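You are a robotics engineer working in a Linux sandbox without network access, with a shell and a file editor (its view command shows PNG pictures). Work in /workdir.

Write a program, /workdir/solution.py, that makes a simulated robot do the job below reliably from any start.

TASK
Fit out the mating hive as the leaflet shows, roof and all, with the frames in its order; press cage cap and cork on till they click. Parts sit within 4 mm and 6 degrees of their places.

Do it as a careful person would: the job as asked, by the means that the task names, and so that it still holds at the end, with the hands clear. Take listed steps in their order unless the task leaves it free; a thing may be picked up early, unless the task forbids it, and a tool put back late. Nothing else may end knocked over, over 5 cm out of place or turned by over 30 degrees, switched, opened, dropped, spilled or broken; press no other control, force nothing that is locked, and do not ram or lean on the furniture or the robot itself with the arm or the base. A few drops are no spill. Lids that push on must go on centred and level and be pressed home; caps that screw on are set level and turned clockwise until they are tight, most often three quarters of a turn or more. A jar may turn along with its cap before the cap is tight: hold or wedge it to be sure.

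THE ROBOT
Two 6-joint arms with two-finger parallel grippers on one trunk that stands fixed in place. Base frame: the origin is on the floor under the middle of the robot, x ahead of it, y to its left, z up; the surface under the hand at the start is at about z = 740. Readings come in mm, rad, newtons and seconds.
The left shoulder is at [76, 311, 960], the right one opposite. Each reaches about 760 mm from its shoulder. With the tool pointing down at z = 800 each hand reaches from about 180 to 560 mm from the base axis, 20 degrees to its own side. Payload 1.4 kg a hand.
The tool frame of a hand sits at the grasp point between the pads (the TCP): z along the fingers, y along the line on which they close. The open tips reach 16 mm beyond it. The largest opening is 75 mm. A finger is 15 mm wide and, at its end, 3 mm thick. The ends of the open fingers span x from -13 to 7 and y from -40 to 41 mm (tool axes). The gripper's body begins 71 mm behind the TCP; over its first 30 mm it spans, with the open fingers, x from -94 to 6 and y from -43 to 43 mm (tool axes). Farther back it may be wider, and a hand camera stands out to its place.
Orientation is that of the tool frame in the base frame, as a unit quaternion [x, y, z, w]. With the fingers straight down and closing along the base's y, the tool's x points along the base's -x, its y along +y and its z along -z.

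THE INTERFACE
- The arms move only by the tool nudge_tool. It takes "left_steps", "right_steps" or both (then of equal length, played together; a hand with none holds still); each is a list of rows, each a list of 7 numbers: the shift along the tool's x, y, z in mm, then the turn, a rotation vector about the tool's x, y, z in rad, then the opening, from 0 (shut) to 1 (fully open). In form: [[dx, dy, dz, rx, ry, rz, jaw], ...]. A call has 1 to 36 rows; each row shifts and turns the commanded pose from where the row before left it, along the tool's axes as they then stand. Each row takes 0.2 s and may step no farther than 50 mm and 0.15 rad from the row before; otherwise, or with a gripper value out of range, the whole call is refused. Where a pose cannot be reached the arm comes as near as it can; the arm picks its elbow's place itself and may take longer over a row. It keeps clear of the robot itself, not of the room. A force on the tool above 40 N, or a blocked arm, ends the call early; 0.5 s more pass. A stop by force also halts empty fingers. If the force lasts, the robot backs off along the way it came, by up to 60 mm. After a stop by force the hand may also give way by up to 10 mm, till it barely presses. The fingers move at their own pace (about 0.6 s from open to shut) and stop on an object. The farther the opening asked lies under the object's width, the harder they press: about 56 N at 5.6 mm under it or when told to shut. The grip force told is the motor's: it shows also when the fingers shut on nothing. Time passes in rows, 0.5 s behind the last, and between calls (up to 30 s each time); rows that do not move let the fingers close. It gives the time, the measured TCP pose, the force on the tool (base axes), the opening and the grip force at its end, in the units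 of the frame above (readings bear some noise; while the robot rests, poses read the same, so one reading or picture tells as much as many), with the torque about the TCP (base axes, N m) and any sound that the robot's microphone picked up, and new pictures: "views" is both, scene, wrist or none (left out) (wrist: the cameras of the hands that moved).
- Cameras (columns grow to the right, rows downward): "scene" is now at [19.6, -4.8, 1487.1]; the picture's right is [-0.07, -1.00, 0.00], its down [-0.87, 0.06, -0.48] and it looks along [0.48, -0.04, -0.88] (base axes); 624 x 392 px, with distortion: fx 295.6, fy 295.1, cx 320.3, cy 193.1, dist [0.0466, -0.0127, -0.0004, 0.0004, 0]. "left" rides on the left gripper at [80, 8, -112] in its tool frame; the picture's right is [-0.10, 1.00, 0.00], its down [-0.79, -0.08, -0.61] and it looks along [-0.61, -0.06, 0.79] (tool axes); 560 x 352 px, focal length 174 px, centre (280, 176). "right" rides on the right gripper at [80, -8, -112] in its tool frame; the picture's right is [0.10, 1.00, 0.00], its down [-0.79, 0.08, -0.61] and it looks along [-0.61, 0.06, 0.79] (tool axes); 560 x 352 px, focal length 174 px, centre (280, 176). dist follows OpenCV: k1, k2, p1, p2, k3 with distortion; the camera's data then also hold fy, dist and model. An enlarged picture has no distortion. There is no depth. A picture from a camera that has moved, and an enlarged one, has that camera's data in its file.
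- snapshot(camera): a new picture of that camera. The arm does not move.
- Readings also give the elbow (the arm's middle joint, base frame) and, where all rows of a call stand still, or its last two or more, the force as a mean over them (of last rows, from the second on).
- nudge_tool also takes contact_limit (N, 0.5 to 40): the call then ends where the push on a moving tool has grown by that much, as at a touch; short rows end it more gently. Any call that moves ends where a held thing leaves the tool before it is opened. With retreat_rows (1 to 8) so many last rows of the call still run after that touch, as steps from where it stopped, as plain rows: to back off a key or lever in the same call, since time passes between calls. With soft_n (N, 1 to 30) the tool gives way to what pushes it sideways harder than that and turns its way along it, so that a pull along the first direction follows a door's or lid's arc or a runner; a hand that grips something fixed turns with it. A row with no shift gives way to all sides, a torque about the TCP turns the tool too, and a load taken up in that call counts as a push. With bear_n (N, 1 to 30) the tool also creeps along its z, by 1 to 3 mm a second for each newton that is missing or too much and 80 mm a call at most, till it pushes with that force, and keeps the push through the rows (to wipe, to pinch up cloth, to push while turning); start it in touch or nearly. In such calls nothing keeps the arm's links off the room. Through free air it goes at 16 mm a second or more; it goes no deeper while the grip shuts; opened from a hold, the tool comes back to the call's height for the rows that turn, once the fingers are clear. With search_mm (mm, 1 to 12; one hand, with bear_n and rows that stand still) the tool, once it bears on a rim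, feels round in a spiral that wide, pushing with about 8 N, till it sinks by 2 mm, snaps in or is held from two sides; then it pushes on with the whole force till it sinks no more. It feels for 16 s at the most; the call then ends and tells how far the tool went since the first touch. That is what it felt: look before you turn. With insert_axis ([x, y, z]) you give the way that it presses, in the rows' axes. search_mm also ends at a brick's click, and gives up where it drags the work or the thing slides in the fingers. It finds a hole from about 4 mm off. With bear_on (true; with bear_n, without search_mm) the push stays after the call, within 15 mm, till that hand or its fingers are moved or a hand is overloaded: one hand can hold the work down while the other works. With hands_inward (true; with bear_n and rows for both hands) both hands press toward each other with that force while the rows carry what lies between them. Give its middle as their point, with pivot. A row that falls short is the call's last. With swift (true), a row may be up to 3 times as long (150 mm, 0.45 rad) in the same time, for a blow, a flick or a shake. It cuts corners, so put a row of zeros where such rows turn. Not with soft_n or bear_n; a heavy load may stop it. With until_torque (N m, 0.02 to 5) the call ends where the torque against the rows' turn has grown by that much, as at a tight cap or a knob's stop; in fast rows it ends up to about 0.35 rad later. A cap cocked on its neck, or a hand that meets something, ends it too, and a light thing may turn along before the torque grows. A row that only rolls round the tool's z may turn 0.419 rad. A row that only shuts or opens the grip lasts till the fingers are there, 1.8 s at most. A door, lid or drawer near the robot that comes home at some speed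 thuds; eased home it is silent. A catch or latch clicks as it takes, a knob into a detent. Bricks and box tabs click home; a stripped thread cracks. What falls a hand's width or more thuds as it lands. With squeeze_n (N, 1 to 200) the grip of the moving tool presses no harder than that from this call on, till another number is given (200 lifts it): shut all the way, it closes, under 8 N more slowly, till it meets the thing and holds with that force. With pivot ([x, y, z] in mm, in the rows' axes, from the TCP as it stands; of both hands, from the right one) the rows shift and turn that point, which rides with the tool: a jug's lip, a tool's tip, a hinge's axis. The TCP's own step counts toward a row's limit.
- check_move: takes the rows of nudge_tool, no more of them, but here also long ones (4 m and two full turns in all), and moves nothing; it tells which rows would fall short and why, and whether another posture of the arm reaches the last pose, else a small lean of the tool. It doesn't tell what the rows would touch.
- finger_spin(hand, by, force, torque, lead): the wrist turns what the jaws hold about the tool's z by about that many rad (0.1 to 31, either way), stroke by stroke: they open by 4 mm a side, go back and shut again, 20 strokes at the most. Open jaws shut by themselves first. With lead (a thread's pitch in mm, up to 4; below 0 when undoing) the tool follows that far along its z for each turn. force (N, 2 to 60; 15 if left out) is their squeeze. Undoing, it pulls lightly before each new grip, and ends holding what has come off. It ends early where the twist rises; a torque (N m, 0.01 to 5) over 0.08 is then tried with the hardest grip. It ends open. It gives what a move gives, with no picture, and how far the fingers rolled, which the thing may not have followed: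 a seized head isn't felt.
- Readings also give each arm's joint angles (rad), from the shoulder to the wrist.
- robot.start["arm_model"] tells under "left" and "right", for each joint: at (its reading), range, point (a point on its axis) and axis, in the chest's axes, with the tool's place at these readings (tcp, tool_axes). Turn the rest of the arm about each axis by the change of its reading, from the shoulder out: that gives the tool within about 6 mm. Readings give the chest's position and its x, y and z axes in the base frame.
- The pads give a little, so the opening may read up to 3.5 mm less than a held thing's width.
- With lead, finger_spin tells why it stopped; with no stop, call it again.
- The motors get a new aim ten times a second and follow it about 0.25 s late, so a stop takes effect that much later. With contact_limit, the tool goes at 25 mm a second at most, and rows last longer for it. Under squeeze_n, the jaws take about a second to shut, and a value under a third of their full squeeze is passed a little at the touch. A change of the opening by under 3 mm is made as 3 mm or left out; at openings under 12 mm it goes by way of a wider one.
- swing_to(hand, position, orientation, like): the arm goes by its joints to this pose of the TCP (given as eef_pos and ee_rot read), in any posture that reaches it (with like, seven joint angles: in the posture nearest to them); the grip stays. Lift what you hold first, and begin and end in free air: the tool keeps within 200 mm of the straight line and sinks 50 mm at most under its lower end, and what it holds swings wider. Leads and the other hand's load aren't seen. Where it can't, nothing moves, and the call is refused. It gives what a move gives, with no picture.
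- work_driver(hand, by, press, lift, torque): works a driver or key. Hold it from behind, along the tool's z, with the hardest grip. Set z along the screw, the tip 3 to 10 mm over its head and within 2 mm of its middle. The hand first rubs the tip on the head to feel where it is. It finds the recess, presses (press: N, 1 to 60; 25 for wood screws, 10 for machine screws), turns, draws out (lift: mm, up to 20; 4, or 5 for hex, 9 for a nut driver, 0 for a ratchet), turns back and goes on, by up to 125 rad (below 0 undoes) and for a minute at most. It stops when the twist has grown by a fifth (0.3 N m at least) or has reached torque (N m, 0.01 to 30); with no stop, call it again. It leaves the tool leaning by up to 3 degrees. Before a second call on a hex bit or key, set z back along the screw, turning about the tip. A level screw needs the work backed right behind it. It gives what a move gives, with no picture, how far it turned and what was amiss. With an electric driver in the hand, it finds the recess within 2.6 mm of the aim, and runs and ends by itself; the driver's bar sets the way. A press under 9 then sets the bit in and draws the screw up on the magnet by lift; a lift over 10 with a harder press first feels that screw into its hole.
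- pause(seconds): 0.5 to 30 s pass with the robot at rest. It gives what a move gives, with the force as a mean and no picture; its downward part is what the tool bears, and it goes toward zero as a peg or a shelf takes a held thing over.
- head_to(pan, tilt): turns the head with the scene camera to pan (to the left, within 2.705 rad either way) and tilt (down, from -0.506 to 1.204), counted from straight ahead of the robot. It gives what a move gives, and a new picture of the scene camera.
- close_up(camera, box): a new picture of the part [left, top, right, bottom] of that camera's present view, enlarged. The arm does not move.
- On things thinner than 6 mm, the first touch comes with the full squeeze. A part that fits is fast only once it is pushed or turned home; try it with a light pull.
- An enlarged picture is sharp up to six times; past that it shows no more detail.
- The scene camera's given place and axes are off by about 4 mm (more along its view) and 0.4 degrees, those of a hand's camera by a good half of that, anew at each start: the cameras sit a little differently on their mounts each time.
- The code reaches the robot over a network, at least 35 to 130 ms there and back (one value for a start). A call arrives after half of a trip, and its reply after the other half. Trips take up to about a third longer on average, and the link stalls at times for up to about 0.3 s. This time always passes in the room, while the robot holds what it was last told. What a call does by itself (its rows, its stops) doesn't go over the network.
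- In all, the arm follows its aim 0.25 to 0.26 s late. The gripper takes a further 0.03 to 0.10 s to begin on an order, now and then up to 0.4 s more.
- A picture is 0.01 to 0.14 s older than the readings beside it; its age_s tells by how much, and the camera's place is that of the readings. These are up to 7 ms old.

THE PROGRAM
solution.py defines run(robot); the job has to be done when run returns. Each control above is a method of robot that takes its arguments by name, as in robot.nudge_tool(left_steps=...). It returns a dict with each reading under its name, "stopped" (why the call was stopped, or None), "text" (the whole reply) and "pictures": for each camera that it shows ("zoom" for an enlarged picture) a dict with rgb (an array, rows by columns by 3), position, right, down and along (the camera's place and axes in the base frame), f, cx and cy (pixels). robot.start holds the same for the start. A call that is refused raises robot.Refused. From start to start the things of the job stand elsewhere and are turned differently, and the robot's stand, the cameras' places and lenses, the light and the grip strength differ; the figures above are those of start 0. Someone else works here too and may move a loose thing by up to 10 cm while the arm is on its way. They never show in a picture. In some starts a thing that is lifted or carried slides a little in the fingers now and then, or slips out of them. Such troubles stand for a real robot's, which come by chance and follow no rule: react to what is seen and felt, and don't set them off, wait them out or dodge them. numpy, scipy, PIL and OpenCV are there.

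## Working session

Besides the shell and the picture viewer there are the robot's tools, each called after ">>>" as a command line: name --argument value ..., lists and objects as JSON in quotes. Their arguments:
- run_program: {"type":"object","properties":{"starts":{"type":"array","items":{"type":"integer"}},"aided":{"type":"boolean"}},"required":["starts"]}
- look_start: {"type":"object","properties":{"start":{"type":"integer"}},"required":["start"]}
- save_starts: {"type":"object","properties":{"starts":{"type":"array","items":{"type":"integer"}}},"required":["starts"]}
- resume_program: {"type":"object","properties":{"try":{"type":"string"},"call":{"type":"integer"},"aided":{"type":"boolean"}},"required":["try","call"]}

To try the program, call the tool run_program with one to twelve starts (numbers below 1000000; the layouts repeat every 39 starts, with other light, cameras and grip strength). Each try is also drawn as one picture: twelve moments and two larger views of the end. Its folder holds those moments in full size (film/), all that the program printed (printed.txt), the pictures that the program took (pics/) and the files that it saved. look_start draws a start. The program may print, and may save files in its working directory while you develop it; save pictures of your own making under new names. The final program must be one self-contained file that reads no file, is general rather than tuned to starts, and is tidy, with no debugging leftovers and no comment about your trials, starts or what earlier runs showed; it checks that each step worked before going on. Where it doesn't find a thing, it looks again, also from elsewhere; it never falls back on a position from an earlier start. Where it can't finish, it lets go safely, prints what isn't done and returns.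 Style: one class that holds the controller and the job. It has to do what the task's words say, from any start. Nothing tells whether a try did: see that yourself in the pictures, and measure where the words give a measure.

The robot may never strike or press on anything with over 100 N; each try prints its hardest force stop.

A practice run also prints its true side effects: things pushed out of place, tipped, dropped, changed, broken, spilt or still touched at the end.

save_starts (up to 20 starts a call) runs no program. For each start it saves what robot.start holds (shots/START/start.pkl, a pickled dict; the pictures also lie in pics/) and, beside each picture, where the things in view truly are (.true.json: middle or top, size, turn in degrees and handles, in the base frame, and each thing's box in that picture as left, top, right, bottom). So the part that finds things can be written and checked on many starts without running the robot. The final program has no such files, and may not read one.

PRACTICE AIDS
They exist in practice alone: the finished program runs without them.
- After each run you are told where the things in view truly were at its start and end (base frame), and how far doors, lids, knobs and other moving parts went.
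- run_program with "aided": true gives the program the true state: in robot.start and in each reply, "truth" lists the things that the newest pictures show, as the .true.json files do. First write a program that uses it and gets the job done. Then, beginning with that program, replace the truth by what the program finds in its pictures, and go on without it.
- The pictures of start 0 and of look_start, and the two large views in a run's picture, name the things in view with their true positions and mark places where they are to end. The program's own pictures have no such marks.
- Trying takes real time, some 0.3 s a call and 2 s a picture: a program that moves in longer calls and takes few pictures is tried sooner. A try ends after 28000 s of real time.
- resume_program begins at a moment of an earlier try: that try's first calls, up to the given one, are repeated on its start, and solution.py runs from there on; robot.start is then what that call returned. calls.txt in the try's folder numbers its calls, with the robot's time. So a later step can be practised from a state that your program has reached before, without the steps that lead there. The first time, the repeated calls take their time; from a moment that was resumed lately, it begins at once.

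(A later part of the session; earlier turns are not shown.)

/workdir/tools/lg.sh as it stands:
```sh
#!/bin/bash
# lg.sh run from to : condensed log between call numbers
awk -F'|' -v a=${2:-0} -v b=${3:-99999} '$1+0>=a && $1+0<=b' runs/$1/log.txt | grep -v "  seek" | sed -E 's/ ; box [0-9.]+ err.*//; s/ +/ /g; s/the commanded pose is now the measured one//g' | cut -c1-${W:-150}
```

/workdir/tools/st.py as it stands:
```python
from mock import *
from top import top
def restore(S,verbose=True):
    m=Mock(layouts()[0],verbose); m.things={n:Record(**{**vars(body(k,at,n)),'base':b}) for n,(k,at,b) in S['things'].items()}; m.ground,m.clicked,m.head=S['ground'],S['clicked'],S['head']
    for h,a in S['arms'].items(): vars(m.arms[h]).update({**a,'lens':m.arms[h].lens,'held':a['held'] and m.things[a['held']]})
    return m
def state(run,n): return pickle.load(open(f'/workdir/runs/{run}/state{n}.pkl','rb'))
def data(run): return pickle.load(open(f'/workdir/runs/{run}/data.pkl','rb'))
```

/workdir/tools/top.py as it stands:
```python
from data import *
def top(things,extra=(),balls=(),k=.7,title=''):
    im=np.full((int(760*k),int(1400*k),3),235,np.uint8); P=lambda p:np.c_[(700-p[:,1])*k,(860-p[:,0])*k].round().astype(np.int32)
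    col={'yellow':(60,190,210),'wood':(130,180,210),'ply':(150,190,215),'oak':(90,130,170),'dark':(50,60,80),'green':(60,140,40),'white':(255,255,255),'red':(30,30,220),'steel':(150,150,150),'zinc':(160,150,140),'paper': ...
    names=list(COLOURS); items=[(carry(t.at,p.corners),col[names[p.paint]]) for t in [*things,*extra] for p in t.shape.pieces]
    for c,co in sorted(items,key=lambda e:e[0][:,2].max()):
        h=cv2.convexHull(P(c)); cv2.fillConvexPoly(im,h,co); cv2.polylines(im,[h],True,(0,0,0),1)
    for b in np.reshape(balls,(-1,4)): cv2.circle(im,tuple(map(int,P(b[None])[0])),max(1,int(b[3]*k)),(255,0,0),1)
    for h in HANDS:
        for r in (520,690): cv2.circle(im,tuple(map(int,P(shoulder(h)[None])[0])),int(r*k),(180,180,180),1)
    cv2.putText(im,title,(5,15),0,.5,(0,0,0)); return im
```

```bash
cd /workdir/tools; sed -i 's/Mock(layouts()\[0\],verbose)/Mock(0,verbose)/' st.py; python3 lk.py 1.3 026_start19:200,214,220,231 026_start25:283,541; cd ..; W=165 tools/lg.sh 026_start20 571 895 | grep -v settle | cut -d' ' -f1-40 | awk 'NR<26 || NR>44'
```

```text
571|888 look l [-3.1 1.4 0.4 0.5 0.4 0] 0.57 cage 0.66 rel[1.7 -3.4 0.3] TRUE[-26.2 -42.8 85] y-179
571|888 RESULT cage True [1.2 -1 0] [0 0 0.2]
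571|888 PINCH cork right cost 16.9 open [51 45] tool [8 -5 27] z [-6 4 -7] at [253 175 752]
575|904 look r [-2.6 -1.7 -0.3 -0.9 0 0.2] 0.56 cork 0.36 err[-4.3 -3.8 0]
575|904 refind cork 0.32 [0 0 0 0 0 0] err[-4.3 -3.8 0]
579|908 look r [0.2 -0.4 -1.5 -0.4 -0.7 0.3] 0.43 cork 0.41 err[2.5 -7.2 0]
579|908 refind cork 0.31 [0 0 0 0 0 0] err[2.5 -7.2 0]
586|920 opening 34.0
589|928 look r [-1.5 4.2 4.1 0.4 0 0.8] grip[2.2 -0.5 -0.2 -1.4 -3.3 -0.1] 0.63 cork 0.41 rel[7.2 -0.1 -1] tilt 1/3 TRUE[70.5 30.3 179.5] y30 ; crown 0.67 rel[0.2 -0
592|932 look r [0 -1.3 0.6 -0.2 -0.1 -0.1] grip[0.1 -1.4 -0.2 -1.5 -0.7 0.2] 0.50 cork 0.37 rel[5.8 -0.5 -0.3] tilt 2/2 TRUE[69.6 37.5 147.5] y29 ; crown 0.47 rel[-0
597|937 look r [-0.7 -0.4 -1.4 -0.2 0.2 0] grip[0 0 0 0 0 0] 0.47 cork 0.24 rel[6.2 -0.6 0.2] tilt 2/1 TRUE[71 35.7 143.5] y29 ; crown 0.47 rel[0 -0.5 -0.5] TRUE[1.3
600|939 look r [0 0 0 0 0 0] grip[-3.7 1.6 -2.3 1 2.3 0.1] 0.48 cork 0.28 rel[9.9 0.2 2.6] tilt 2/2 TRUE[70.5 34.8 145.5] y29 ; crown 0.46 rel[0.2 -0.7 -0.5] TRUE[1.
606|947 feed False [7.9 4.5 12.4 1.2 -2.4 0.2] [-3 -2 8]
608|949 look r [0.4 -0.1 0.2 0.1 0 0] grip[0.9 -0.7 0.9 1.7 3.3 -0.1] 0.51 cork 0.36 rel[6.8 -0.2 1.5] tilt 3/4 TRUE[66.9 32.1 143.5] y29 ; crown 0.48 rel[-0.1 -0.4 
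614|955 look r [0 0.8 0.4 0.1 -0.1 0.1] grip[0.7 1.2 0.1 0.8 -0.1 -0.2] 0.51 cork 0.32 rel[6.7 -0.7 1] tilt 1/2 TRUE[68.3 32.5 144.5] y29 ; crown 0.50 rel[-0.2 0.2 -
617|958 look r [0 0.1 0.1 0.2 0.1 -0.1] grip[-0.2 -0.2 0 0 0 0.1] 0.50 cork 0.33 rel[6.7 -0.2 1] TRUE[68.3 34.8 144.5] y29 ; crown 0.48 rel[-0.2 0.2 -0.5] TRUE[1.3 -
619|962 feed False [7.8 4.5 11.4 1.2 -2.1 -0.1] [0 -1 6]
622|965 look r [-0.4 0.7 -0.5 0 0 0.2] grip[-0.2 0.4 0 0.4 0.4 0] 0.51 cork 0.30 rel[5.9 0.8 1.2] TRUE[70.5 34.8 147.5] y29 ; crown 0.52 rel[-0.2 0.6 -0.5] TRUE[1.3 
626|968 look r [0 0.2 0.4 0.1 0 0] grip[-0.1 -0.2 0 -0.1 0.1 0] 0.51 cork 0.31 rel[6.5 0.1 0.8] TRUE[69.6 37.5 145.5] y28 ; crown 0.52 rel[-0.5 0.5 -0.5] TRUE[1.3 -4
628|972 feed False [7.8 3.5 10.8 1.1 -1.9 0.1] [-1 0 7]
630|974 look r [0.2 -1 0.1 0 0 -0.2] grip[-4.6 1.9 -4 2.7 5.7 0] 0.61 cork 0.57 rel[10.5 0 4.9] tilt 0/6 TRUE[68.3 34.8 145.5] y29 ; crown 0.56 rel[-0.3 -0.1 -0.5] T
635|978 look r [0.8 0.1 1.1 0.1 -0.2 -0.1] grip[-0.6 0 4.7 1.6 3.2 0] 0.66 cork 0.63 rel[10.6 0.5 -0.7] tilt 6/4 TRUE[66.5 33.5 142.5] y29 ; crown 0.62 rel[-0.1 -0.3
640|983 look r [-0.2 -0.1 -0.5 0 0.1 0] grip[2.9 -1.1 -0.3 -4.2 -7.8 0.1] 0.58 cork 0.46 rel[9.3 0.7 -1.2] tilt 8/7 TRUE[66 32.6 147.5] y29 ; crown 0.61 rel[-0.3 -0.
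646|991 feed False [6.7 4.9 10.6 0.8 -1.9 0.2] [0 -1 5]
648|992 look r [-1.2 1.2 -0.8 0.1 0.1 0.2] grip[-1.1 0.9 -2.3 1.8 3.3 -0.1] 0.62 cork 0.57 rel[9.5 1.1 2.9] tilt 1/3 TRUE[63.3 31.7 146.5] y29 ; crown 0.58 rel[0.6 -
729|1089 STOP cork [250 -560 740]
729|1089 PINCH cork right cost 2.7 open [62 62] tool [4 -4 26] z [-4 4 -8] at [245 182 752]
731|1099 look r [2.1 0.4 -3 -0.2 0.1 -0.3] 0.57 cork 0.64 err[-3.2 -3.2 0]
733|1100 look r [-1.5 -0.7 2.8 -0.1 0.3 0.1] 0.63 cork 0.62 err[-5 -3.2 0]
738|1108 opening 34.3
742|1121 look r [0 0 0 0 0 0] grip[-0.1 -0.8 0.5 0.3 0.3 0.1] 0.66 cork 0.66 err[-5.5 -0.8 -2.6] tilt 1/1
745|1126 feed True [-0.7 0.9 1 0.3 0.2 -0.2] [0 -1 3]
749|1130 look r [0.4 0 -0.3 0 0.1 0.1] 0.57 cork 0.57 err[-6.1 -0.9 0]
749|1130 PINCH cork right cost 3.5 open [62 45] tool [-2 1 31] z [-2 -1 -10] at [249 -559 752]
751|1134 look r [-0.4 0.2 -0.5 0.1 0.1 0] 0.37 cork 0.37 err[-6 -0.8 0]
751|1134 refind cork 0.34 [0 0 0 0 0 0] err[-6 -0.8 0]
753|1136 look r [0.3 0.7 -1.2 0.4 -0.4 -0.2] 0.44 cork 0.44 err[-6 -0.6 0]
760|1145 opening 34.0
764|1158 look r [2.1 0 1.1 0.4 -0.3 -0.1] grip[-0.9 -0.1 -0.4 0.6 0.7 -0.1] 0.67 cork 0.46 rel[2.1 0.3 -0.4] tilt 1/1 TRUE[75.9 34.3 179.5] y-153 ; crown 0.61 rel[0.
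767|1162 look r [-3.2 2.2 0.4 0 0.4 0.5] grip[-0.4 0.3 -0.1 0.8 1 0.1] 0.61 cork 0.61 rel[5.6 -0.8 -1.3] tilt 1/1 TRUE[67.4 35.2 146.5] y-152 ; crown 0.55 rel[4.6 -1
772|1166 look r [-0.7 -0.4 -1.2 -0.1 0.2 0] grip[0.2 -0.1 -0.3 -0.2 -0.1 -0.1] 0.63 cork 0.63 rel[6.5 -0.7 -1] tilt 1/1 TRUE[68.7 35.7 144.5] y-152 ; crown 0.59 rel[
774|1170 feed True [0.1 0.4 3.5 0.1 0 0.1] [1 3 7]
778|1175 ! nudge_tool None ['heard: snap']
778|1175 press [-1 0 -4.8 -0.3 0.6 -0.1] [-5 -3 22] heard: snap
782|1179 look r [-0.2 -0.4 -0.1 -0.4 -0.2 0.1] 0.65 cork 0.60 rel[6.9 -1.1 0.3] TRUE[68.7 35.7 133.5] y-153
782|1179 RESULT cork True [1 -0.4 0] [0 0 0]
782|1179 PINCH cap right cost 10.0 open [28 45] tool [-7 -7 17] z [5 5 -7] at [360 -116 746]
784|1185 look r [4.7 0.2 1.2 0.1 -0.2 -0.5] 0.48 cap 0.44 err[-3.7 -4.9 0]
786|1187 look r [0.1 -0.9 0.7 0.1 0.1 -0.4] 0.57 cap 0.57 err[-3.1 -4.8 0]
794|1198 opening 17.5
797|1209 look r [-2.2 0.4 -0.1 0.5 0.3 0] grip[0 0.3 1.5 4 -3.7 0] 0.63 cap 0.58 rel[2.3 0.3 -1.8] tilt 1/6 TRUE[-24.5 -50.4 186.5] y79 ; cage 0.64 rel[4.3 -1.9 0] T
800|1213 look r [-2.2 2.1 -2.9 -0.6 0 0.4] grip[-0.8 -1.9 0.1 -3.2 3.1 0] 0.75 cap 0.68 rel[0.9 0.2 -1.9] tilt 5/5 TRUE[-28.5 -47.2 160.5] y78 ; cage 0.00 rel[4 -2 0
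805|1217 look r [-0.2 0.6 0.6 0.1 -0.1 0] grip[-2 -1.4 0 0.5 -0.4 -0.1] 0.70 cap 0.71 rel[-1.9 2.6 -1.6] tilt 2/1 TRUE[-25.4 -47.7 165.5] y77 ; cage 0.69 rel[3.4 -2.
808|1220 look r [0.6 -0.8 0 0 -0.1 -0.2] grip[0 -0.1 0 -0.2 -0.1 -0.1] 0.71 cap 0.74 rel[-1.6 2.6 -1.7] tilt 2/1 TRUE[-25.4 -47.7 165.5] y77 ; cage 0.73 rel[3.6 -2.3
815|1229 feed False [3.7 2.5 9.1 0.3 -1.4 -0.2] [7 10 3]
818|1232 look r [-1.1 1.7 -0.9 0 0 0.2] grip[0.5 0.5 -0.9 -3.3 2.9 0.1] 0.70 cap 0.69 rel[0.2 2.2 -1.7] tilt 1/4 TRUE[-26.8 -52.6 163.5] y75 ; cage 0.68 rel[3.2 -2 0
824|1238 look r [0.1 -0.4 0.3 0.1 0.1 -0.1] grip[-0.4 -0.2 0.1 0 0.5 -0.1] 0.64 cap 0.68 rel[-0.7 2.2 -1.6] tilt 2/2 TRUE[-27.2 -49 166.5] y76 ; cage 0.67 rel[4 -2.4
826|1239 look r [0.1 0 0.7 0.1 -0.1 0] grip[-0.1 0 0 0 0 0] 0.64 cap 0.70 rel[-0.5 1.7 -1.2] tilt 2/1 TRUE[-26.7 -48.1 164.5] y77 ; cage 0.68 rel[4.2 -2.3 0] TRUE[-3
828|1242 feed False [3.2 1.3 8 0.4 -0.8 -0.3] [1 2 5]
832|1246 look r [-0.8 0.7 -1.7 -0.1 0.2 0.1] grip[0.3 0.3 -0.1 -0.2 -0.1 0] 0.63 cap 0.73 rel[0.1 2 -2.1] tilt 3/0 TRUE[-27.2 -49 164.5] y76 ; cage 0.60 rel[4 -2.1 0
835|1248 look r [0 0.2 0.1 0.1 0 0] grip[-0.3 -0.3 0.1 0.1 0.1 0] 0.62 cap 0.71 rel[-0.2 2.4 -1.5] tilt 3/1 TRUE[-26.3 -47.2 164.5] y77 ; cage 0.61 rel[4.3 -2.1 0] T
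837|1252 feed False [2.1 2.7 5.7 0.2 -0.8 0.1] [7 8 2]
839|1254 look r [1.4 -2.2 -0.5 -0.1 0 -0.3] grip[0.3 0.1 0.7 2.9 -2.9 -0.1] 0.62 cap 0.62 rel[0.1 2 -2.8] tilt 4/4 TRUE[-24.5 -45.9 160.5] y76 ; cage 0.60 rel[3.8 -1
844|1258 look r [0.4 0.9 1.1 0.1 -0.3 0] grip[-0.5 -0.4 0.1 0.7 -0.7 0.1] 0.63 cap 0.62 rel[-1.4 2.8 -5.1] TRUE[-23.6 -50.8 168.5] y76 ; cage 0.73 rel[3.1 -1.8 0] TR
846|1263 feed False [4.5 1.7 8.3 0.3 -1 -0.3] [5 9 4]
848|1264 look r [-0.8 2.2 -0.1 0.1 -0.1 0.3] grip[0.2 0.2 -0.1 0.1 0.1 0] 0.70 cap 0.73 rel[-1.1 3.2 -2.2] tilt 2/0 TRUE[-27.6 -52.1 167.5] y77 ; cage 0.69 rel[3.7 -
851|1266 look r [0 -0.1 0.2 0 0 0] grip[-0.2 -0.2 0.1 0 0 -0.1] 0.71 cap 0.73 rel[-2.3 3.1 -2.2] tilt 2/1 TRUE[-26.3 -49.5 164.5] y77 ; cage 0.67 rel[3.2 -1.8 0] TRU
852|1269 feed False [1.6 0.7 8 -0.1 -1.1 -0.1] [5 11 3]
854|1270 look r [-0.2 -0.1 -1.3 -0.2 0 0] grip[0.4 0 -0.8 -4.3 4 0] 0.68 cap 0.65 rel[-1 1.5 -1.4] tilt 1/6 TRUE[-24 -47.3 158.5] y78 ; cage 0.09 rel[12.5 -3.3 0] TR
858|1274 look r [-1 0.4 0.8 0.2 0.1 0] grip[-0.4 0.1 0 0.6 -0.4 0] 0.61 cap 0.70 rel[-0.2 2.4 -1.6] tilt 4/1 TRUE[-13.8 -49.1 164.5] y79 ; cage 0.60 rel[5.2 -2.2 0] 
861|1276 look r [0.4 0.2 0.5 0.1 -0.1 0] grip[0.2 0.1 0 -0.1 0.1 0] 0.62 cap 0.71 rel[-0.6 2.1 -1.8] tilt 2/1 TRUE[-22.7 -46.8 165.5] y79 ; cage 0.61 rel[4.6 -2.1 0]
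863|1280 feed True [2.2 2.2 3.3 0.1 -1 0.1] [1 1 3]
866|1284 ! nudge_tool None ['heard: snap']
866|1284 press [-2.5 0 -8 -0.4 1.3 0.3] [-3 -4 16] heard: snap
870|1288 look r [2.7 -0.7 -0.7 0.4 0 -0.4] 0.62 cap 0.72 rel[-1.6 1.7 -1.4] tilt 0/3 TRUE[-26.7 -45.9 150.5] y79
870|1288 RESULT cap False [-2.6 2.5 -0.9] [2.5 -1.9 0]
870|1288 PINCH cap left cost 7.1 open [45 45] tool [-3 -5 20] z [5 0 -9] at [496 17 895]
873|1300 look l [3 -2.3 1.5 -0.4 -0.4 -1] 0.51 cap 0.45 rel[-1.4 1 -3.6] TRUE[-26.7 -45.9 150.5] y79
875|1302 look l [-2.3 -1.6 0.2 0.1 0.3 -0.3] 0.49 cap 0.74 rel[-2.2 1.3 -3.6] TRUE[-26.7 -45.9 150.5] y79
881|1311 opening 0.0
881|1311 TROUBLE the cap isn't between the fingers
886|1321 SURVEY
893|1321 TROUBLE no hand can bring the cap to its place
893|1321 SURVEY
```

View /tmp/m.png

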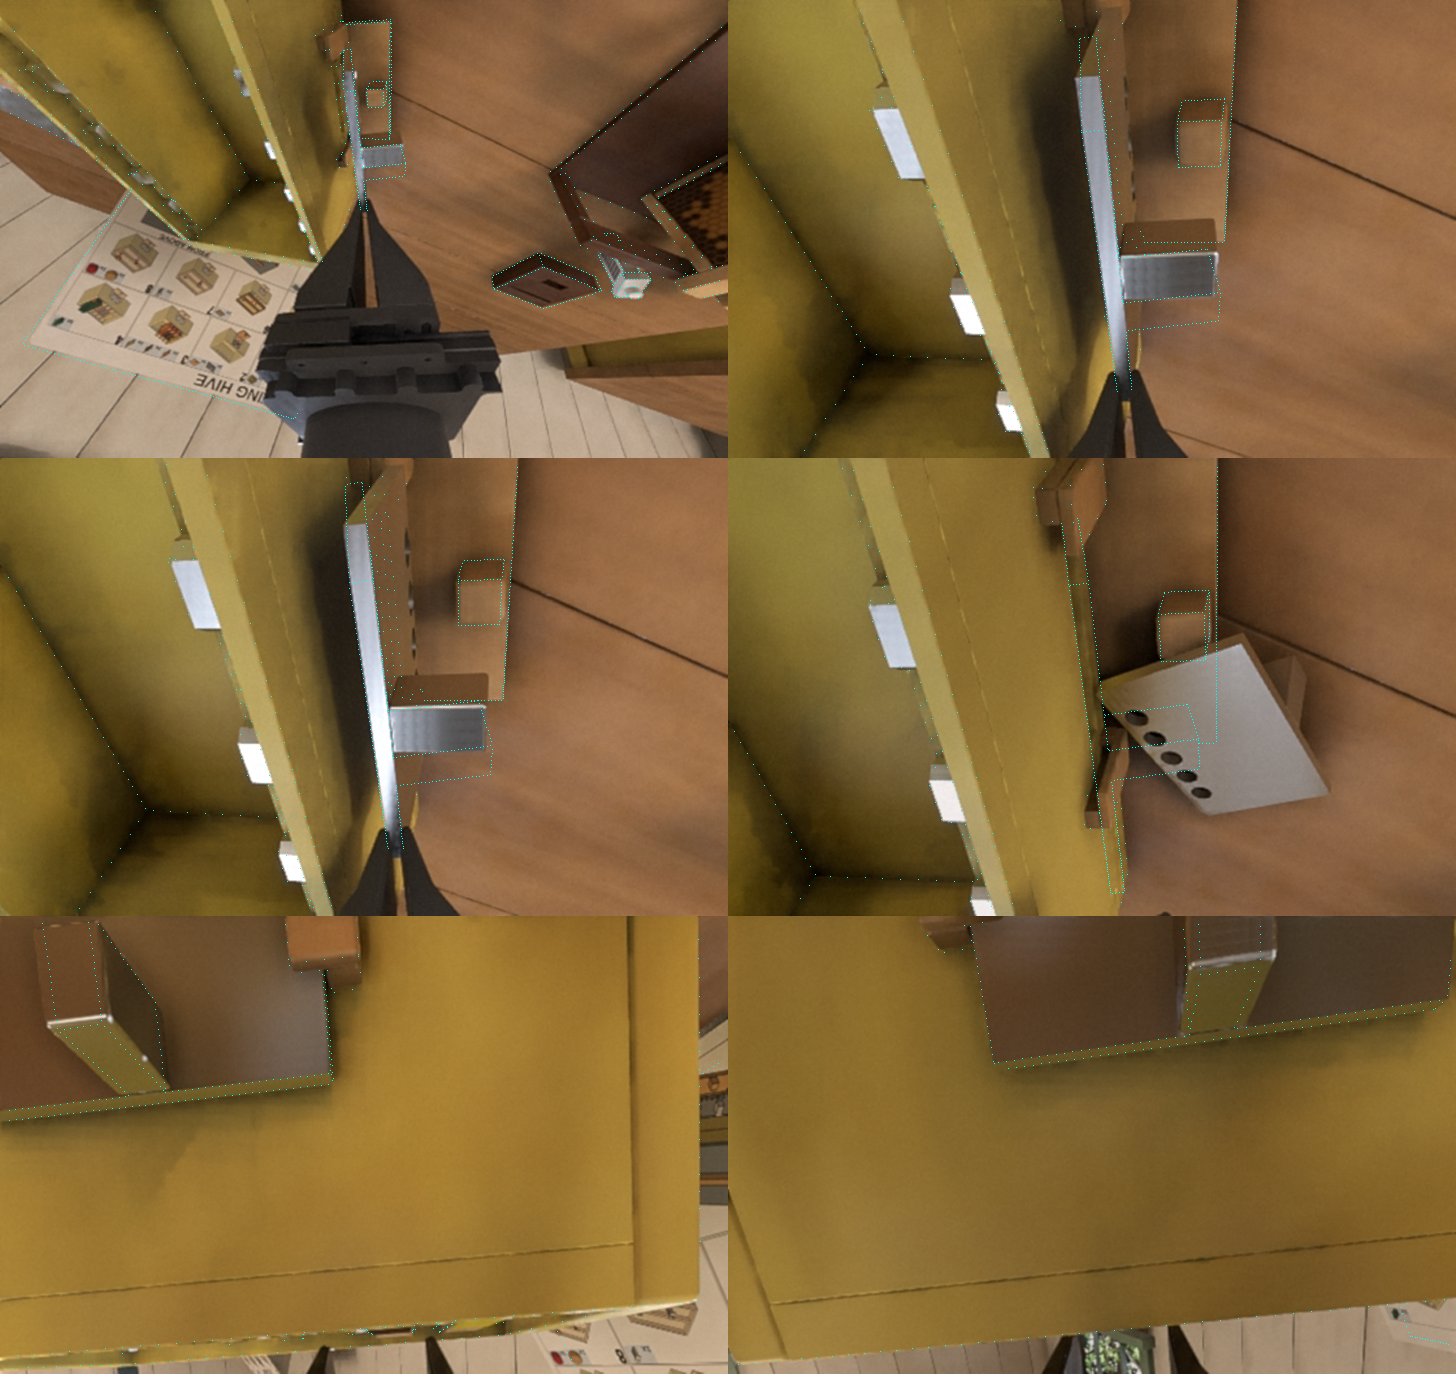

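```bash
cd /workdir/tools; python3 lk.py 1.3 026_start20:579,592,635,767,826,870
```

```text
(no output)
```

View /tmp/m.png

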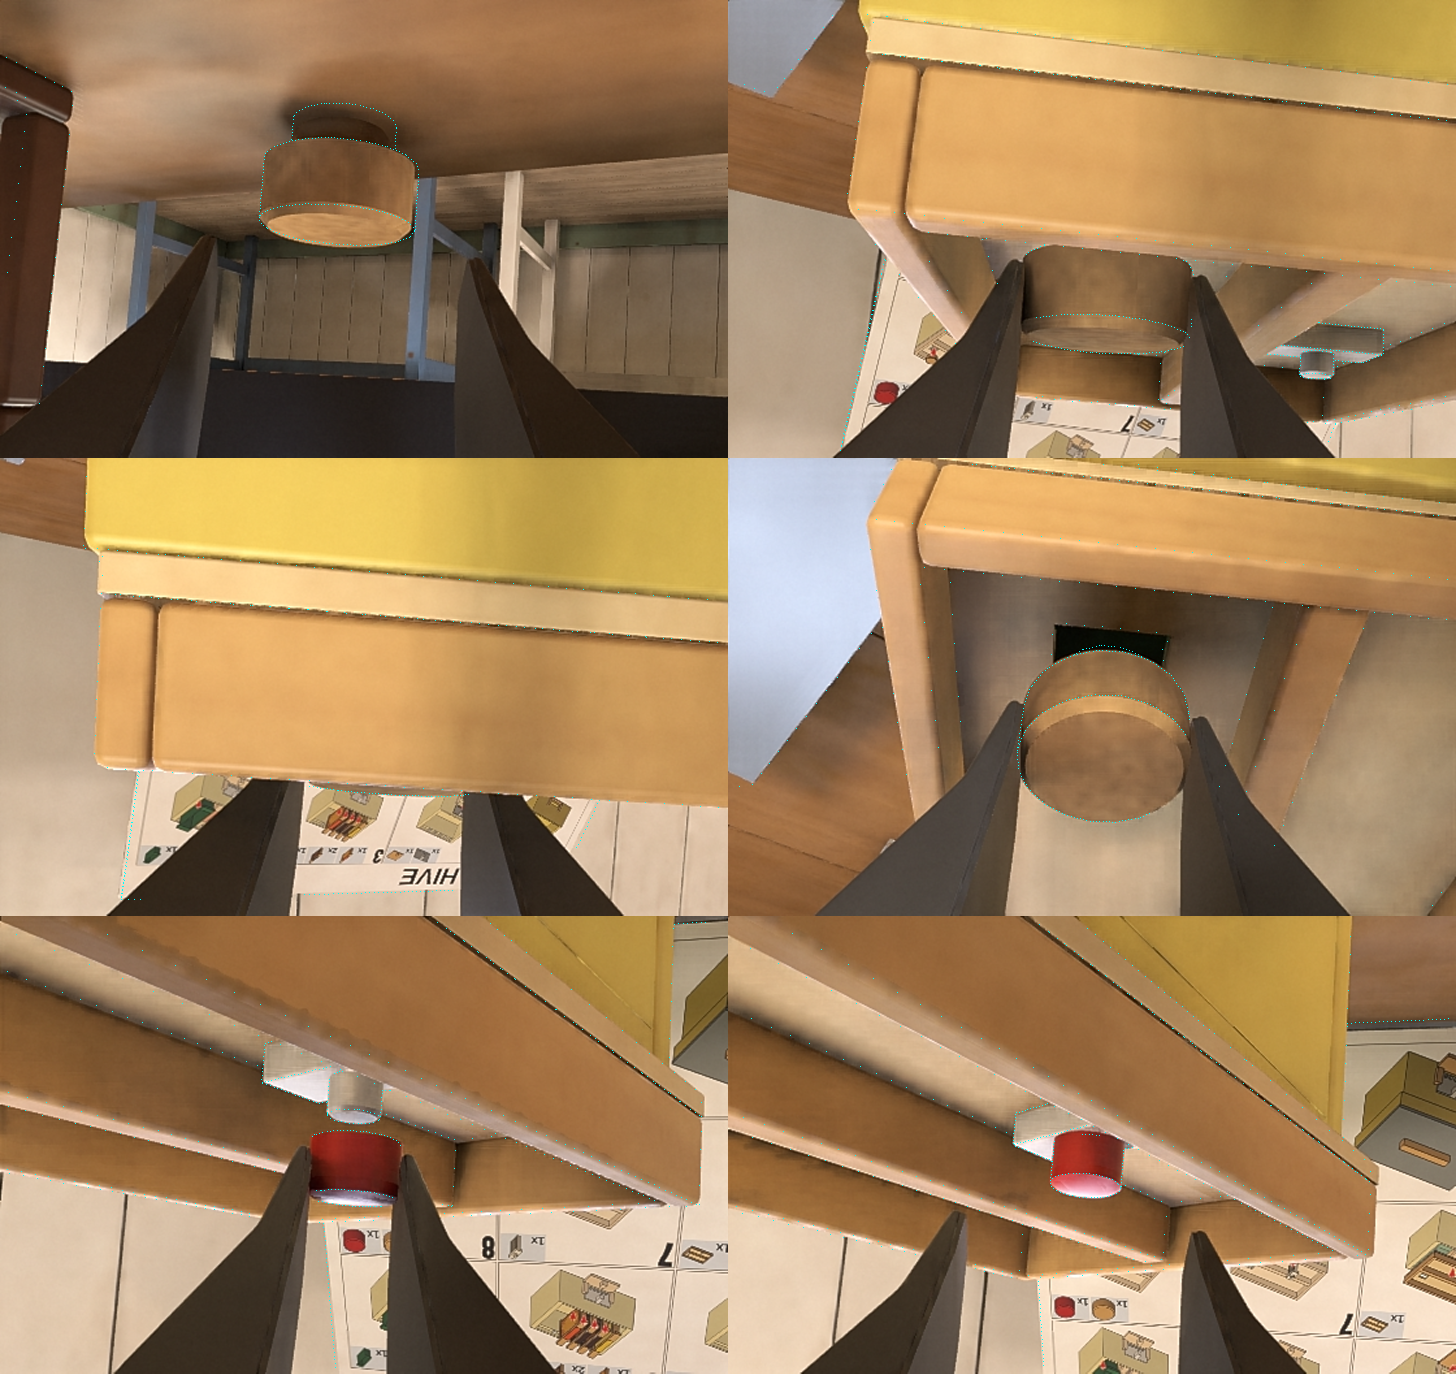

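```bash
cd /workdir; sed -n 120,260p src/40_fit.py; cat src/68_control.py
```

```text
                  slopes=np.c_[push, np.cross(points, push)], paint=paint[:, keep], normal=normal[:, keep])


def edge_weight(marks, before, after, strength):
    """How much a step in tone looks like the edge that the outline expects there."""
    wanted, spreads = tone_of(marks.paint, marks.normal)[:, :, None], PAINT_SPREADS[marks.paint][:, :, None]
    step, seen = wanted[1] - wanted[0], (after - before) * [1, 3, 3]
    misfit = np.log1p((((np.array([before, after]) - wanted) / (spreads + 0.15 * np.abs(step))) ** 2).mean(-1)).sum(0)
    step = step * [1, 3, 3]
    alike = (seen * step).sum(-1) / (np.linalg.norm(seen, axis=-1) + 0.03) / (np.linalg.norm(step, axis=-1) + 0.15)
    return 1 / (1 + np.exp(4.1 - 8 * strength / (strength + 0.1) + 0.8 * misfit - 1.3 * alike))


def crossings(view, marks, reach):
    """For each outline point the likeliest edges across it within reach: offsets (px) and weights."""
    offsets = np.arange(-reach - 4, reach + 5)
    line = marks.pixels[:, None] + offsets[:, None] * marks.across[:, None]
    aside = marks.across[:, None, ::-1] * [-1.5, 1.5]
    colour = sum(sample(view.image, line + k * aside) for k in (-1, 0, 1)) / 3
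    rise = (colour[:, 2:] - colour[:, :-2]) / (cv2.blur(colour, (5, 1))[:, 1:-1] + 8)
    strength = np.linalg.norm(rise @ TONES.T * [1, 1.5, 1.5], axis=2)
    left, middle, right = strength[:, 2:-4], strength[:, 3:-3], strength[:, 4:-2]
    tone = tones(colour) - view.table
    weight = edge_weight(marks, tone[:, 2:-6], tone[:, 6:-2], middle) * ((middle >= left) & (middle > right))
    best = np.argsort(-weight, axis=1)[:, :3 + reach // 10]
    places = offsets[4:-4] + (0.5 * (left - right) / np.minimum(left - 2 * middle + right, -1e-6)).clip(-1, 1)
    return np.take_along_axis(places, best, 1), np.take_along_axis(weight, best, 1)


def agree(slopes, places, weights, blur, worth, start, guesses):
    """Refines guesses for the unknowns till the outline lies on edges; gives the best and its covariance."""
    def pull(values, width):
        return weights * np.exp(-0.5 * ((places - (values @ slopes.T)[..., None]) / width[:, None]) ** 2)

    def merit(values, width):
        return np.log(0.1 + pull(values, width).sum(-1)) @ worth - 0.5 * ((start + values) ** 2).sum(-1)

    spread = np.sqrt(np.mean(((guesses - guesses[0]) @ slopes.T) ** 2))
    wide = np.clip(spread / 4, 2, 7)
    values = guesses[np.argsort(-merit(guesses, np.hypot(blur, wide)))[:12]]
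    values[-1] = guesses[0]
    for extra in wide * np.array([1, 0.85, 0.7, 0.55, 0.4, 0.3, 0.2, 0.1, 0, 0, 0]):
        width = np.hypot(blur, extra)
        pulls = pull(values, width)
        share = worth / width ** 2 / (0.1 + pulls.sum(-1))
        stiffness = (slopes.T * (share * pulls.sum(-1))[:, None]) @ slopes + np.eye(len(start))
        values = np.linalg.solve(stiffness, (share * (pulls * places).sum(-1) @ slopes - start)[..., None])[..., 0]
    best = merit(values, blur).argmax()
    return values[best], np.linalg.inv(stiffness[best]), pull(values[best], 1.5 * blur).max(-1)


def fit(views, bodies, wanted, play, stages=(0, 1, 2)):
    """Moves bodies and cameras till the wanted bodies' outlines lie on the edges in the views.

    play lists what may move together, and by which twists (one standard deviation each); later stages search more narrowly.
    Gives the amounts of these twists, their covariance, and for each wanted body's name how well it
    is borne out (0 to 1) and by how many points.
    """
    count = sum(twists.shape[1] for _, twists in play)
    movers, column = {}, 0
    for members, twists in play:
        for member in members:
            moves = movers.setdefault(id(member), (member, member.at, np.zeros((6, count))))[2]
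            moves[:, column:column + twists.shape[1]] = twists
        column += twists.shape[1]

    def moves_of(member):
        return movers[id(member)][2] if id(member) in movers else np.zeros((6, count))

    body_moves = np.array([moves_of(thing) for thing in bodies])
    amounts, covariance, dice = np.zeros(count), np.eye(count), np.random.default_rng(0)
    owners = support = np.zeros(0)
    for stage in stages if wanted else ():
        rows = []
        for view in views:
            marks = outline(view, bodies, wanted, 220 if stage else 110)
            if len(marks.points):
                slopes = np.einsum("nt,ntk->nk", marks.slopes, body_moves[marks.owner] - moves_of(view))
                spread = np.percentile(np.linalg.norm(slopes, axis=1), 90)
                rows.append((view, marks, slopes, np.clip(2.2 * spread / 4 ** stage, 6, 70)))
        if not rows:
            break
        reach = int(max(row[3] for row in rows))
        places, weights = (np.concatenate(column) for column in zip(*[crossings(v, m, reach) for v, m, _, _ in rows]))
        slopes, owners = np.concatenate([row[2] for row in rows]), np.concatenate([row[1].owner for row in rows])
        blur = np.hypot(0.7, 0.4 * np.concatenate([row[1].scale for row in rows]))
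        guesses = dice.normal(size=((700, 60, 12)[stage], count)) / 4 ** stage
        guesses[0] = 0
        step, covariance, support = agree(slopes.astype(np.float32), places.astype(np.float32), weights, blur,
                                          np.full(len(blur), 0.25), amounts, guesses.astype(np.float32))
        amounts = amounts + step
        for member, start, moves in movers.values():
            member.at = motion(moves @ amounts) @ start
    borne = {thing.name: (support[owners == n].sum() / max((owners == n).sum(), 1), int((owners == n).sum()))
             for n, thing in enumerate(bodies) if any(thing is other for other in wanted)}
    return Record(amounts=amounts, covariance=covariance, borne=borne)


def support(result, *things):
    """How well a fit bears some things out, or all of them."""
    shares, counts = np.reshape([result.borne[thing.name] for thing in things] or list(result.borne.values()), (-1, 2)).T
    return shares @ counts / (counts.sum() + 8)


def around(at, reach):
    return at[:3, 3] + reach * np.r_[np.eye(3), -np.eye(3)]


def box_around(view, points, least, most):
    """The part of a view to enlarge, within limits, so that it shows some points."""
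    pixels = project(view, points)[0].clip(0, view.size)
    half = view.size / 2 * np.clip((1.15 * np.ptp(pixels, axis=0) / view.size).max(), 1 / most, 1 / least)
    middle = ((pixels.min(0) + pixels.max(0)) / 2).clip(half, view.size - half)
    return np.r_[middle - half, middle + half].round().astype(int).tolist()


def stitch(pictures):
    """One picture from enlarged parts of the same view."""
    f = np.mean([p["f"] for p in pictures])
    low = np.min([-f / p["f"] * np.array([p["cx"], p["cy"]]) for p in pictures], axis=0)
    high = np.max([f / p["f"] * (np.array(p["rgb"].shape[1::-1]) - [p["cx"], p["cy"]]) for p in pictures], axis=0)
    size = tuple(int(v) for v in high - low)
    total, weights = np.zeros((*size[::-1], 3), np.float32), np.full((*size[::-1], 1), 1e-9, np.float32)
    for p in pictures:
        k = f / p["f"]
        warp = np.array([[k, 0, k * (0.5 - p["cx"]) - low[0] - 0.5], [0, k, k * (0.5 - p["cy"]) - low[1] - 0.5]])
        weight = cv2.warpAffine(np.ones(p["rgb"].shape[:2], np.float32), warp, size, borderValue=1e-6)[..., None]
        total += weight * cv2.warpAffine(p["rgb"], warp, size, flags=cv2.INTER_CUBIC, borderMode=cv2.BORDER_REPLICATE)
        weights += weight
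    return {**pictures[0], "rgb": total / weights, "f": f, "cx": -low[0], "cy": -low[1]}


# ---------------------------------------------------------------- steering a soft arm
# An arm's error has 18 parts: each joint's fixed offset and passing drift, then its camera's shift and turn.

SLACK = np.array([0.25, 1.1, 0.9, 1.1, 0.8, 0.85]) * DEG  # how far friction holds each joint behind its aim
JUMP = np.array([0.1, 0.17, 0.2, 0.27, 0.13, 0.12]) * DEG  # how unevenly each joint slips
STIFFNESS = np.array([80e3, 80e3, 80e3, 10e3, 10e3, 10e3])  # N mm a rad
DRIFT = 0.4 * DEG
ERROR_SPREADS = np.r_[np.array([1.0, 1.8, 2.0, 2.2, 2.0, 2.2]) * DEG, np.full(6, DRIFT), 2, 2, 2, np.full(3, 0.3 * DEG)]
JOINT_CHOICES = np.array(list(product((0, 1), repeat=6)), float)


def joints_of(reply, hand):
    q, side = reply[hand + "_joint angles"], SIDE[hand]
    return np.array([-side * q[0], q[1], q[3], q[4], side * (q[5] - np.pi / 2), -side * q[6]])


def new_arm(hand, start):
    q = joints_of(start, hand)
    usual = solve(hand, pose((400, 150 * SIDE[hand], 820), (0, np.pi, 0)))[0]
    tip = np.c_[point_rates(hand, usual, forward(hand, usual)[:3, 3])[:3], np.zeros((3, 12))]
    return Record(hand=hand, q=q, aim=q, slack=SLACK.copy(), sag=np.zeros(6), jaw=FULL_OPENING, opening=FULL_OPENING,
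                  mount=inverse(forward(hand, q)) @ camera_pose(start["pictures"][hand]), error=np.zeros(18),
                  doubt=np.linalg.inv(np.diag(ERROR_SPREADS ** -2.0) + tip.T @ tip / 7 ** 2), table=TABLE_TONE,
                  lens=view_of(start["pictures"][hand], pose()), parked=False, calibrated=False,
                  held=None, width=0.0, grip=None, first_grip=None, origin=None, way_out=[])


def offsets_of(arm):
    return arm.error[:6] + arm.error[6:12]


def tool_of(arm):
    return forward(arm.hand, arm.q + offsets_of(arm))


def eye_of(arm):
    return tool_of(arm) @ arm.mount @ pose(arm.error[12:15], arm.error[15:])


def note_posture(arm, q):
    """Takes new joint readings; the drift of a joint that has moved is no longer known."""
    kept = np.r_[np.ones(6), np.exp(-np.abs(q - arm.q) / 0.15), np.ones(6)]
    arm.q, arm.error = q, arm.error * kept
    arm.doubt = arm.doubt * np.outer(kept, kept) + np.diag((1 - kept ** 2) * DRIFT ** 2 + (0.015 * ERROR_SPREADS) ** 2)


def eye_play(arm):
    """The twists by which a hand's camera may be off, and the arm's error that goes with each."""
    joints = joint_twists(arm.hand, arm.q + offsets_of(arm))
    rates = np.c_[joints, joints, freedoms(eye_of(arm), np.ones(6))]
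    twists = np.linalg.cholesky(rates @ arm.doubt @ rates.T)
    return twists, np.linalg.solve(twists, rates @ arm.doubt).T


def point_rates(hand, q, point):
    """How each joint shifts a point that rides on the tool, and how it turns the tool."""
    twists = joint_twists(hand, q)
    return np.r_[twists[:3] + np.cross(twists[3:].T, point).T, twists[3:]]


def within_limits(aims):
    return np.clip(aims, np.maximum(JOINT_LOW + 0.012, [-9, -9, ELBOW_CRANK + 0.1, -9, -9, -9]), JOINT_HIGH - 0.012)


def rows_through(poses, jaw):
    """Rows for nudge_tool that lead through poses."""
    rows = []
    for start, end in zip(poses, poses[1:]):
        count = int(max(np.linalg.norm(end[:3, 3] - start[:3, 3]) / 48, np.linalg.norm(turn_of(inverse(start) @ end)) / 0.145))
        marks = between(start, end, np.linspace(0, 1, count + 2))
        steps = inverse(marks[:-1]) @ marks[1:]
        rows += np.c_[steps[:, :3, 3], turn_of(steps), np.full(count + 1, jaw / FULL_OPENING)].tolist()
    return rows


def paced(hand, path, speed):
    """A posture for each row along a path, at a speed in mm a row, easing in and out."""
    lengths = np.r_[0, np.cumsum(span(hand, path[:-1], path[1:]) + 1e-6)]
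    tools = forward(hand, path)
    travel = max(np.linalg.norm(np.diff(tools[:, :3, 3], axis=0), axis=1).sum(), 0.6 * lengths[-1])
    count = int(travel / speed) + 2
    strides = np.minimum(np.arange(count) + 0.8, np.arange(count)[::-1] + 0.5).clip(max=2.5)
    marks = np.cumsum(strides) / strides.sum() * lengths[-1]
    return np.array([np.interp(marks, lengths, angles) for angles in path.T]).T


def aims_for(arm, path):
    """Aims that run ahead of a path by as much as friction holds the joints back; and how each joint ends."""
    reached, senses = arm.q, [np.zeros(6)]
    for q in path:
        moved = np.abs(q - reached) > 0.0014
        senses.append(np.where(moved, np.sign(q - reached), senses[-1]))
        reached = np.where(moved, q, reached)
    senses = np.array(senses[1:] + senses[-1:])
    leads = np.where(senses == 0, 0.6 * (arm.aim - arm.q - arm.sag), senses * arm.slack)
    leads[0] *= 0.75
    return np.r_[[arm.q], path] + arm.sag + leads, senses[-1]


def give(hand, q, wrench):
    """How far the aim must lie beyond a posture for the tool to exert a wrench."""
    return wrench @ joint_twists(hand, q) / STIFFNESS


def no_loads(tools):
    return np.zeros((len(tools), 6))


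def clicked(heard):
    return "snap" in heard or "click" in heard


def correction(arm, goal, point, weights):
    """The weighted miss of a point on the tool, and an aim that mends it with the joints that suit best."""
    at = tool_of(arm)
    miss = weights @ np.r_[carry(goal, point) - carry(at, point), turn_of(goal @ inverse(at))]
    rates = weights @ point_rates(arm.hand, arm.q + offsets_of(arm), carry(at, point))
    chosen = rates * JOINT_CHOICES[:, None]
    turns = np.linalg.solve(np.swapaxes(chosen, 1, 2) @ chosen + 60 * np.eye(6), (miss @ chosen)[..., None])[..., 0]
    left = ((miss - turns @ rates.T) ** 2).sum(1) + 0.5 * JOINT_CHOICES @ ((rates * JUMP) ** 2).sum(0)
    turn, lead = turns[1 + left[1:].argmin()], arm.aim - arm.q - arm.sag
    sense = np.sign(turn)
    lead = np.where(sense == 0, 0.6 * lead, np.where(lead * sense > 0.6 * arm.slack, lead, 0.7 * sense * arm.slack))
    return np.linalg.norm(miss), arm.q + turn + arm.sag + lead


def miss_weights(axis, along, radius):
    """Weights for a miss: less along an axis than across it, and a turn counts by how far it moves a radius."""
    weights = np.diag([1.0, 1, 1, radius, radius, radius])
    weights[:3, :3] -= (1 - along) * np.outer(axis, axis)
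    return weights
```

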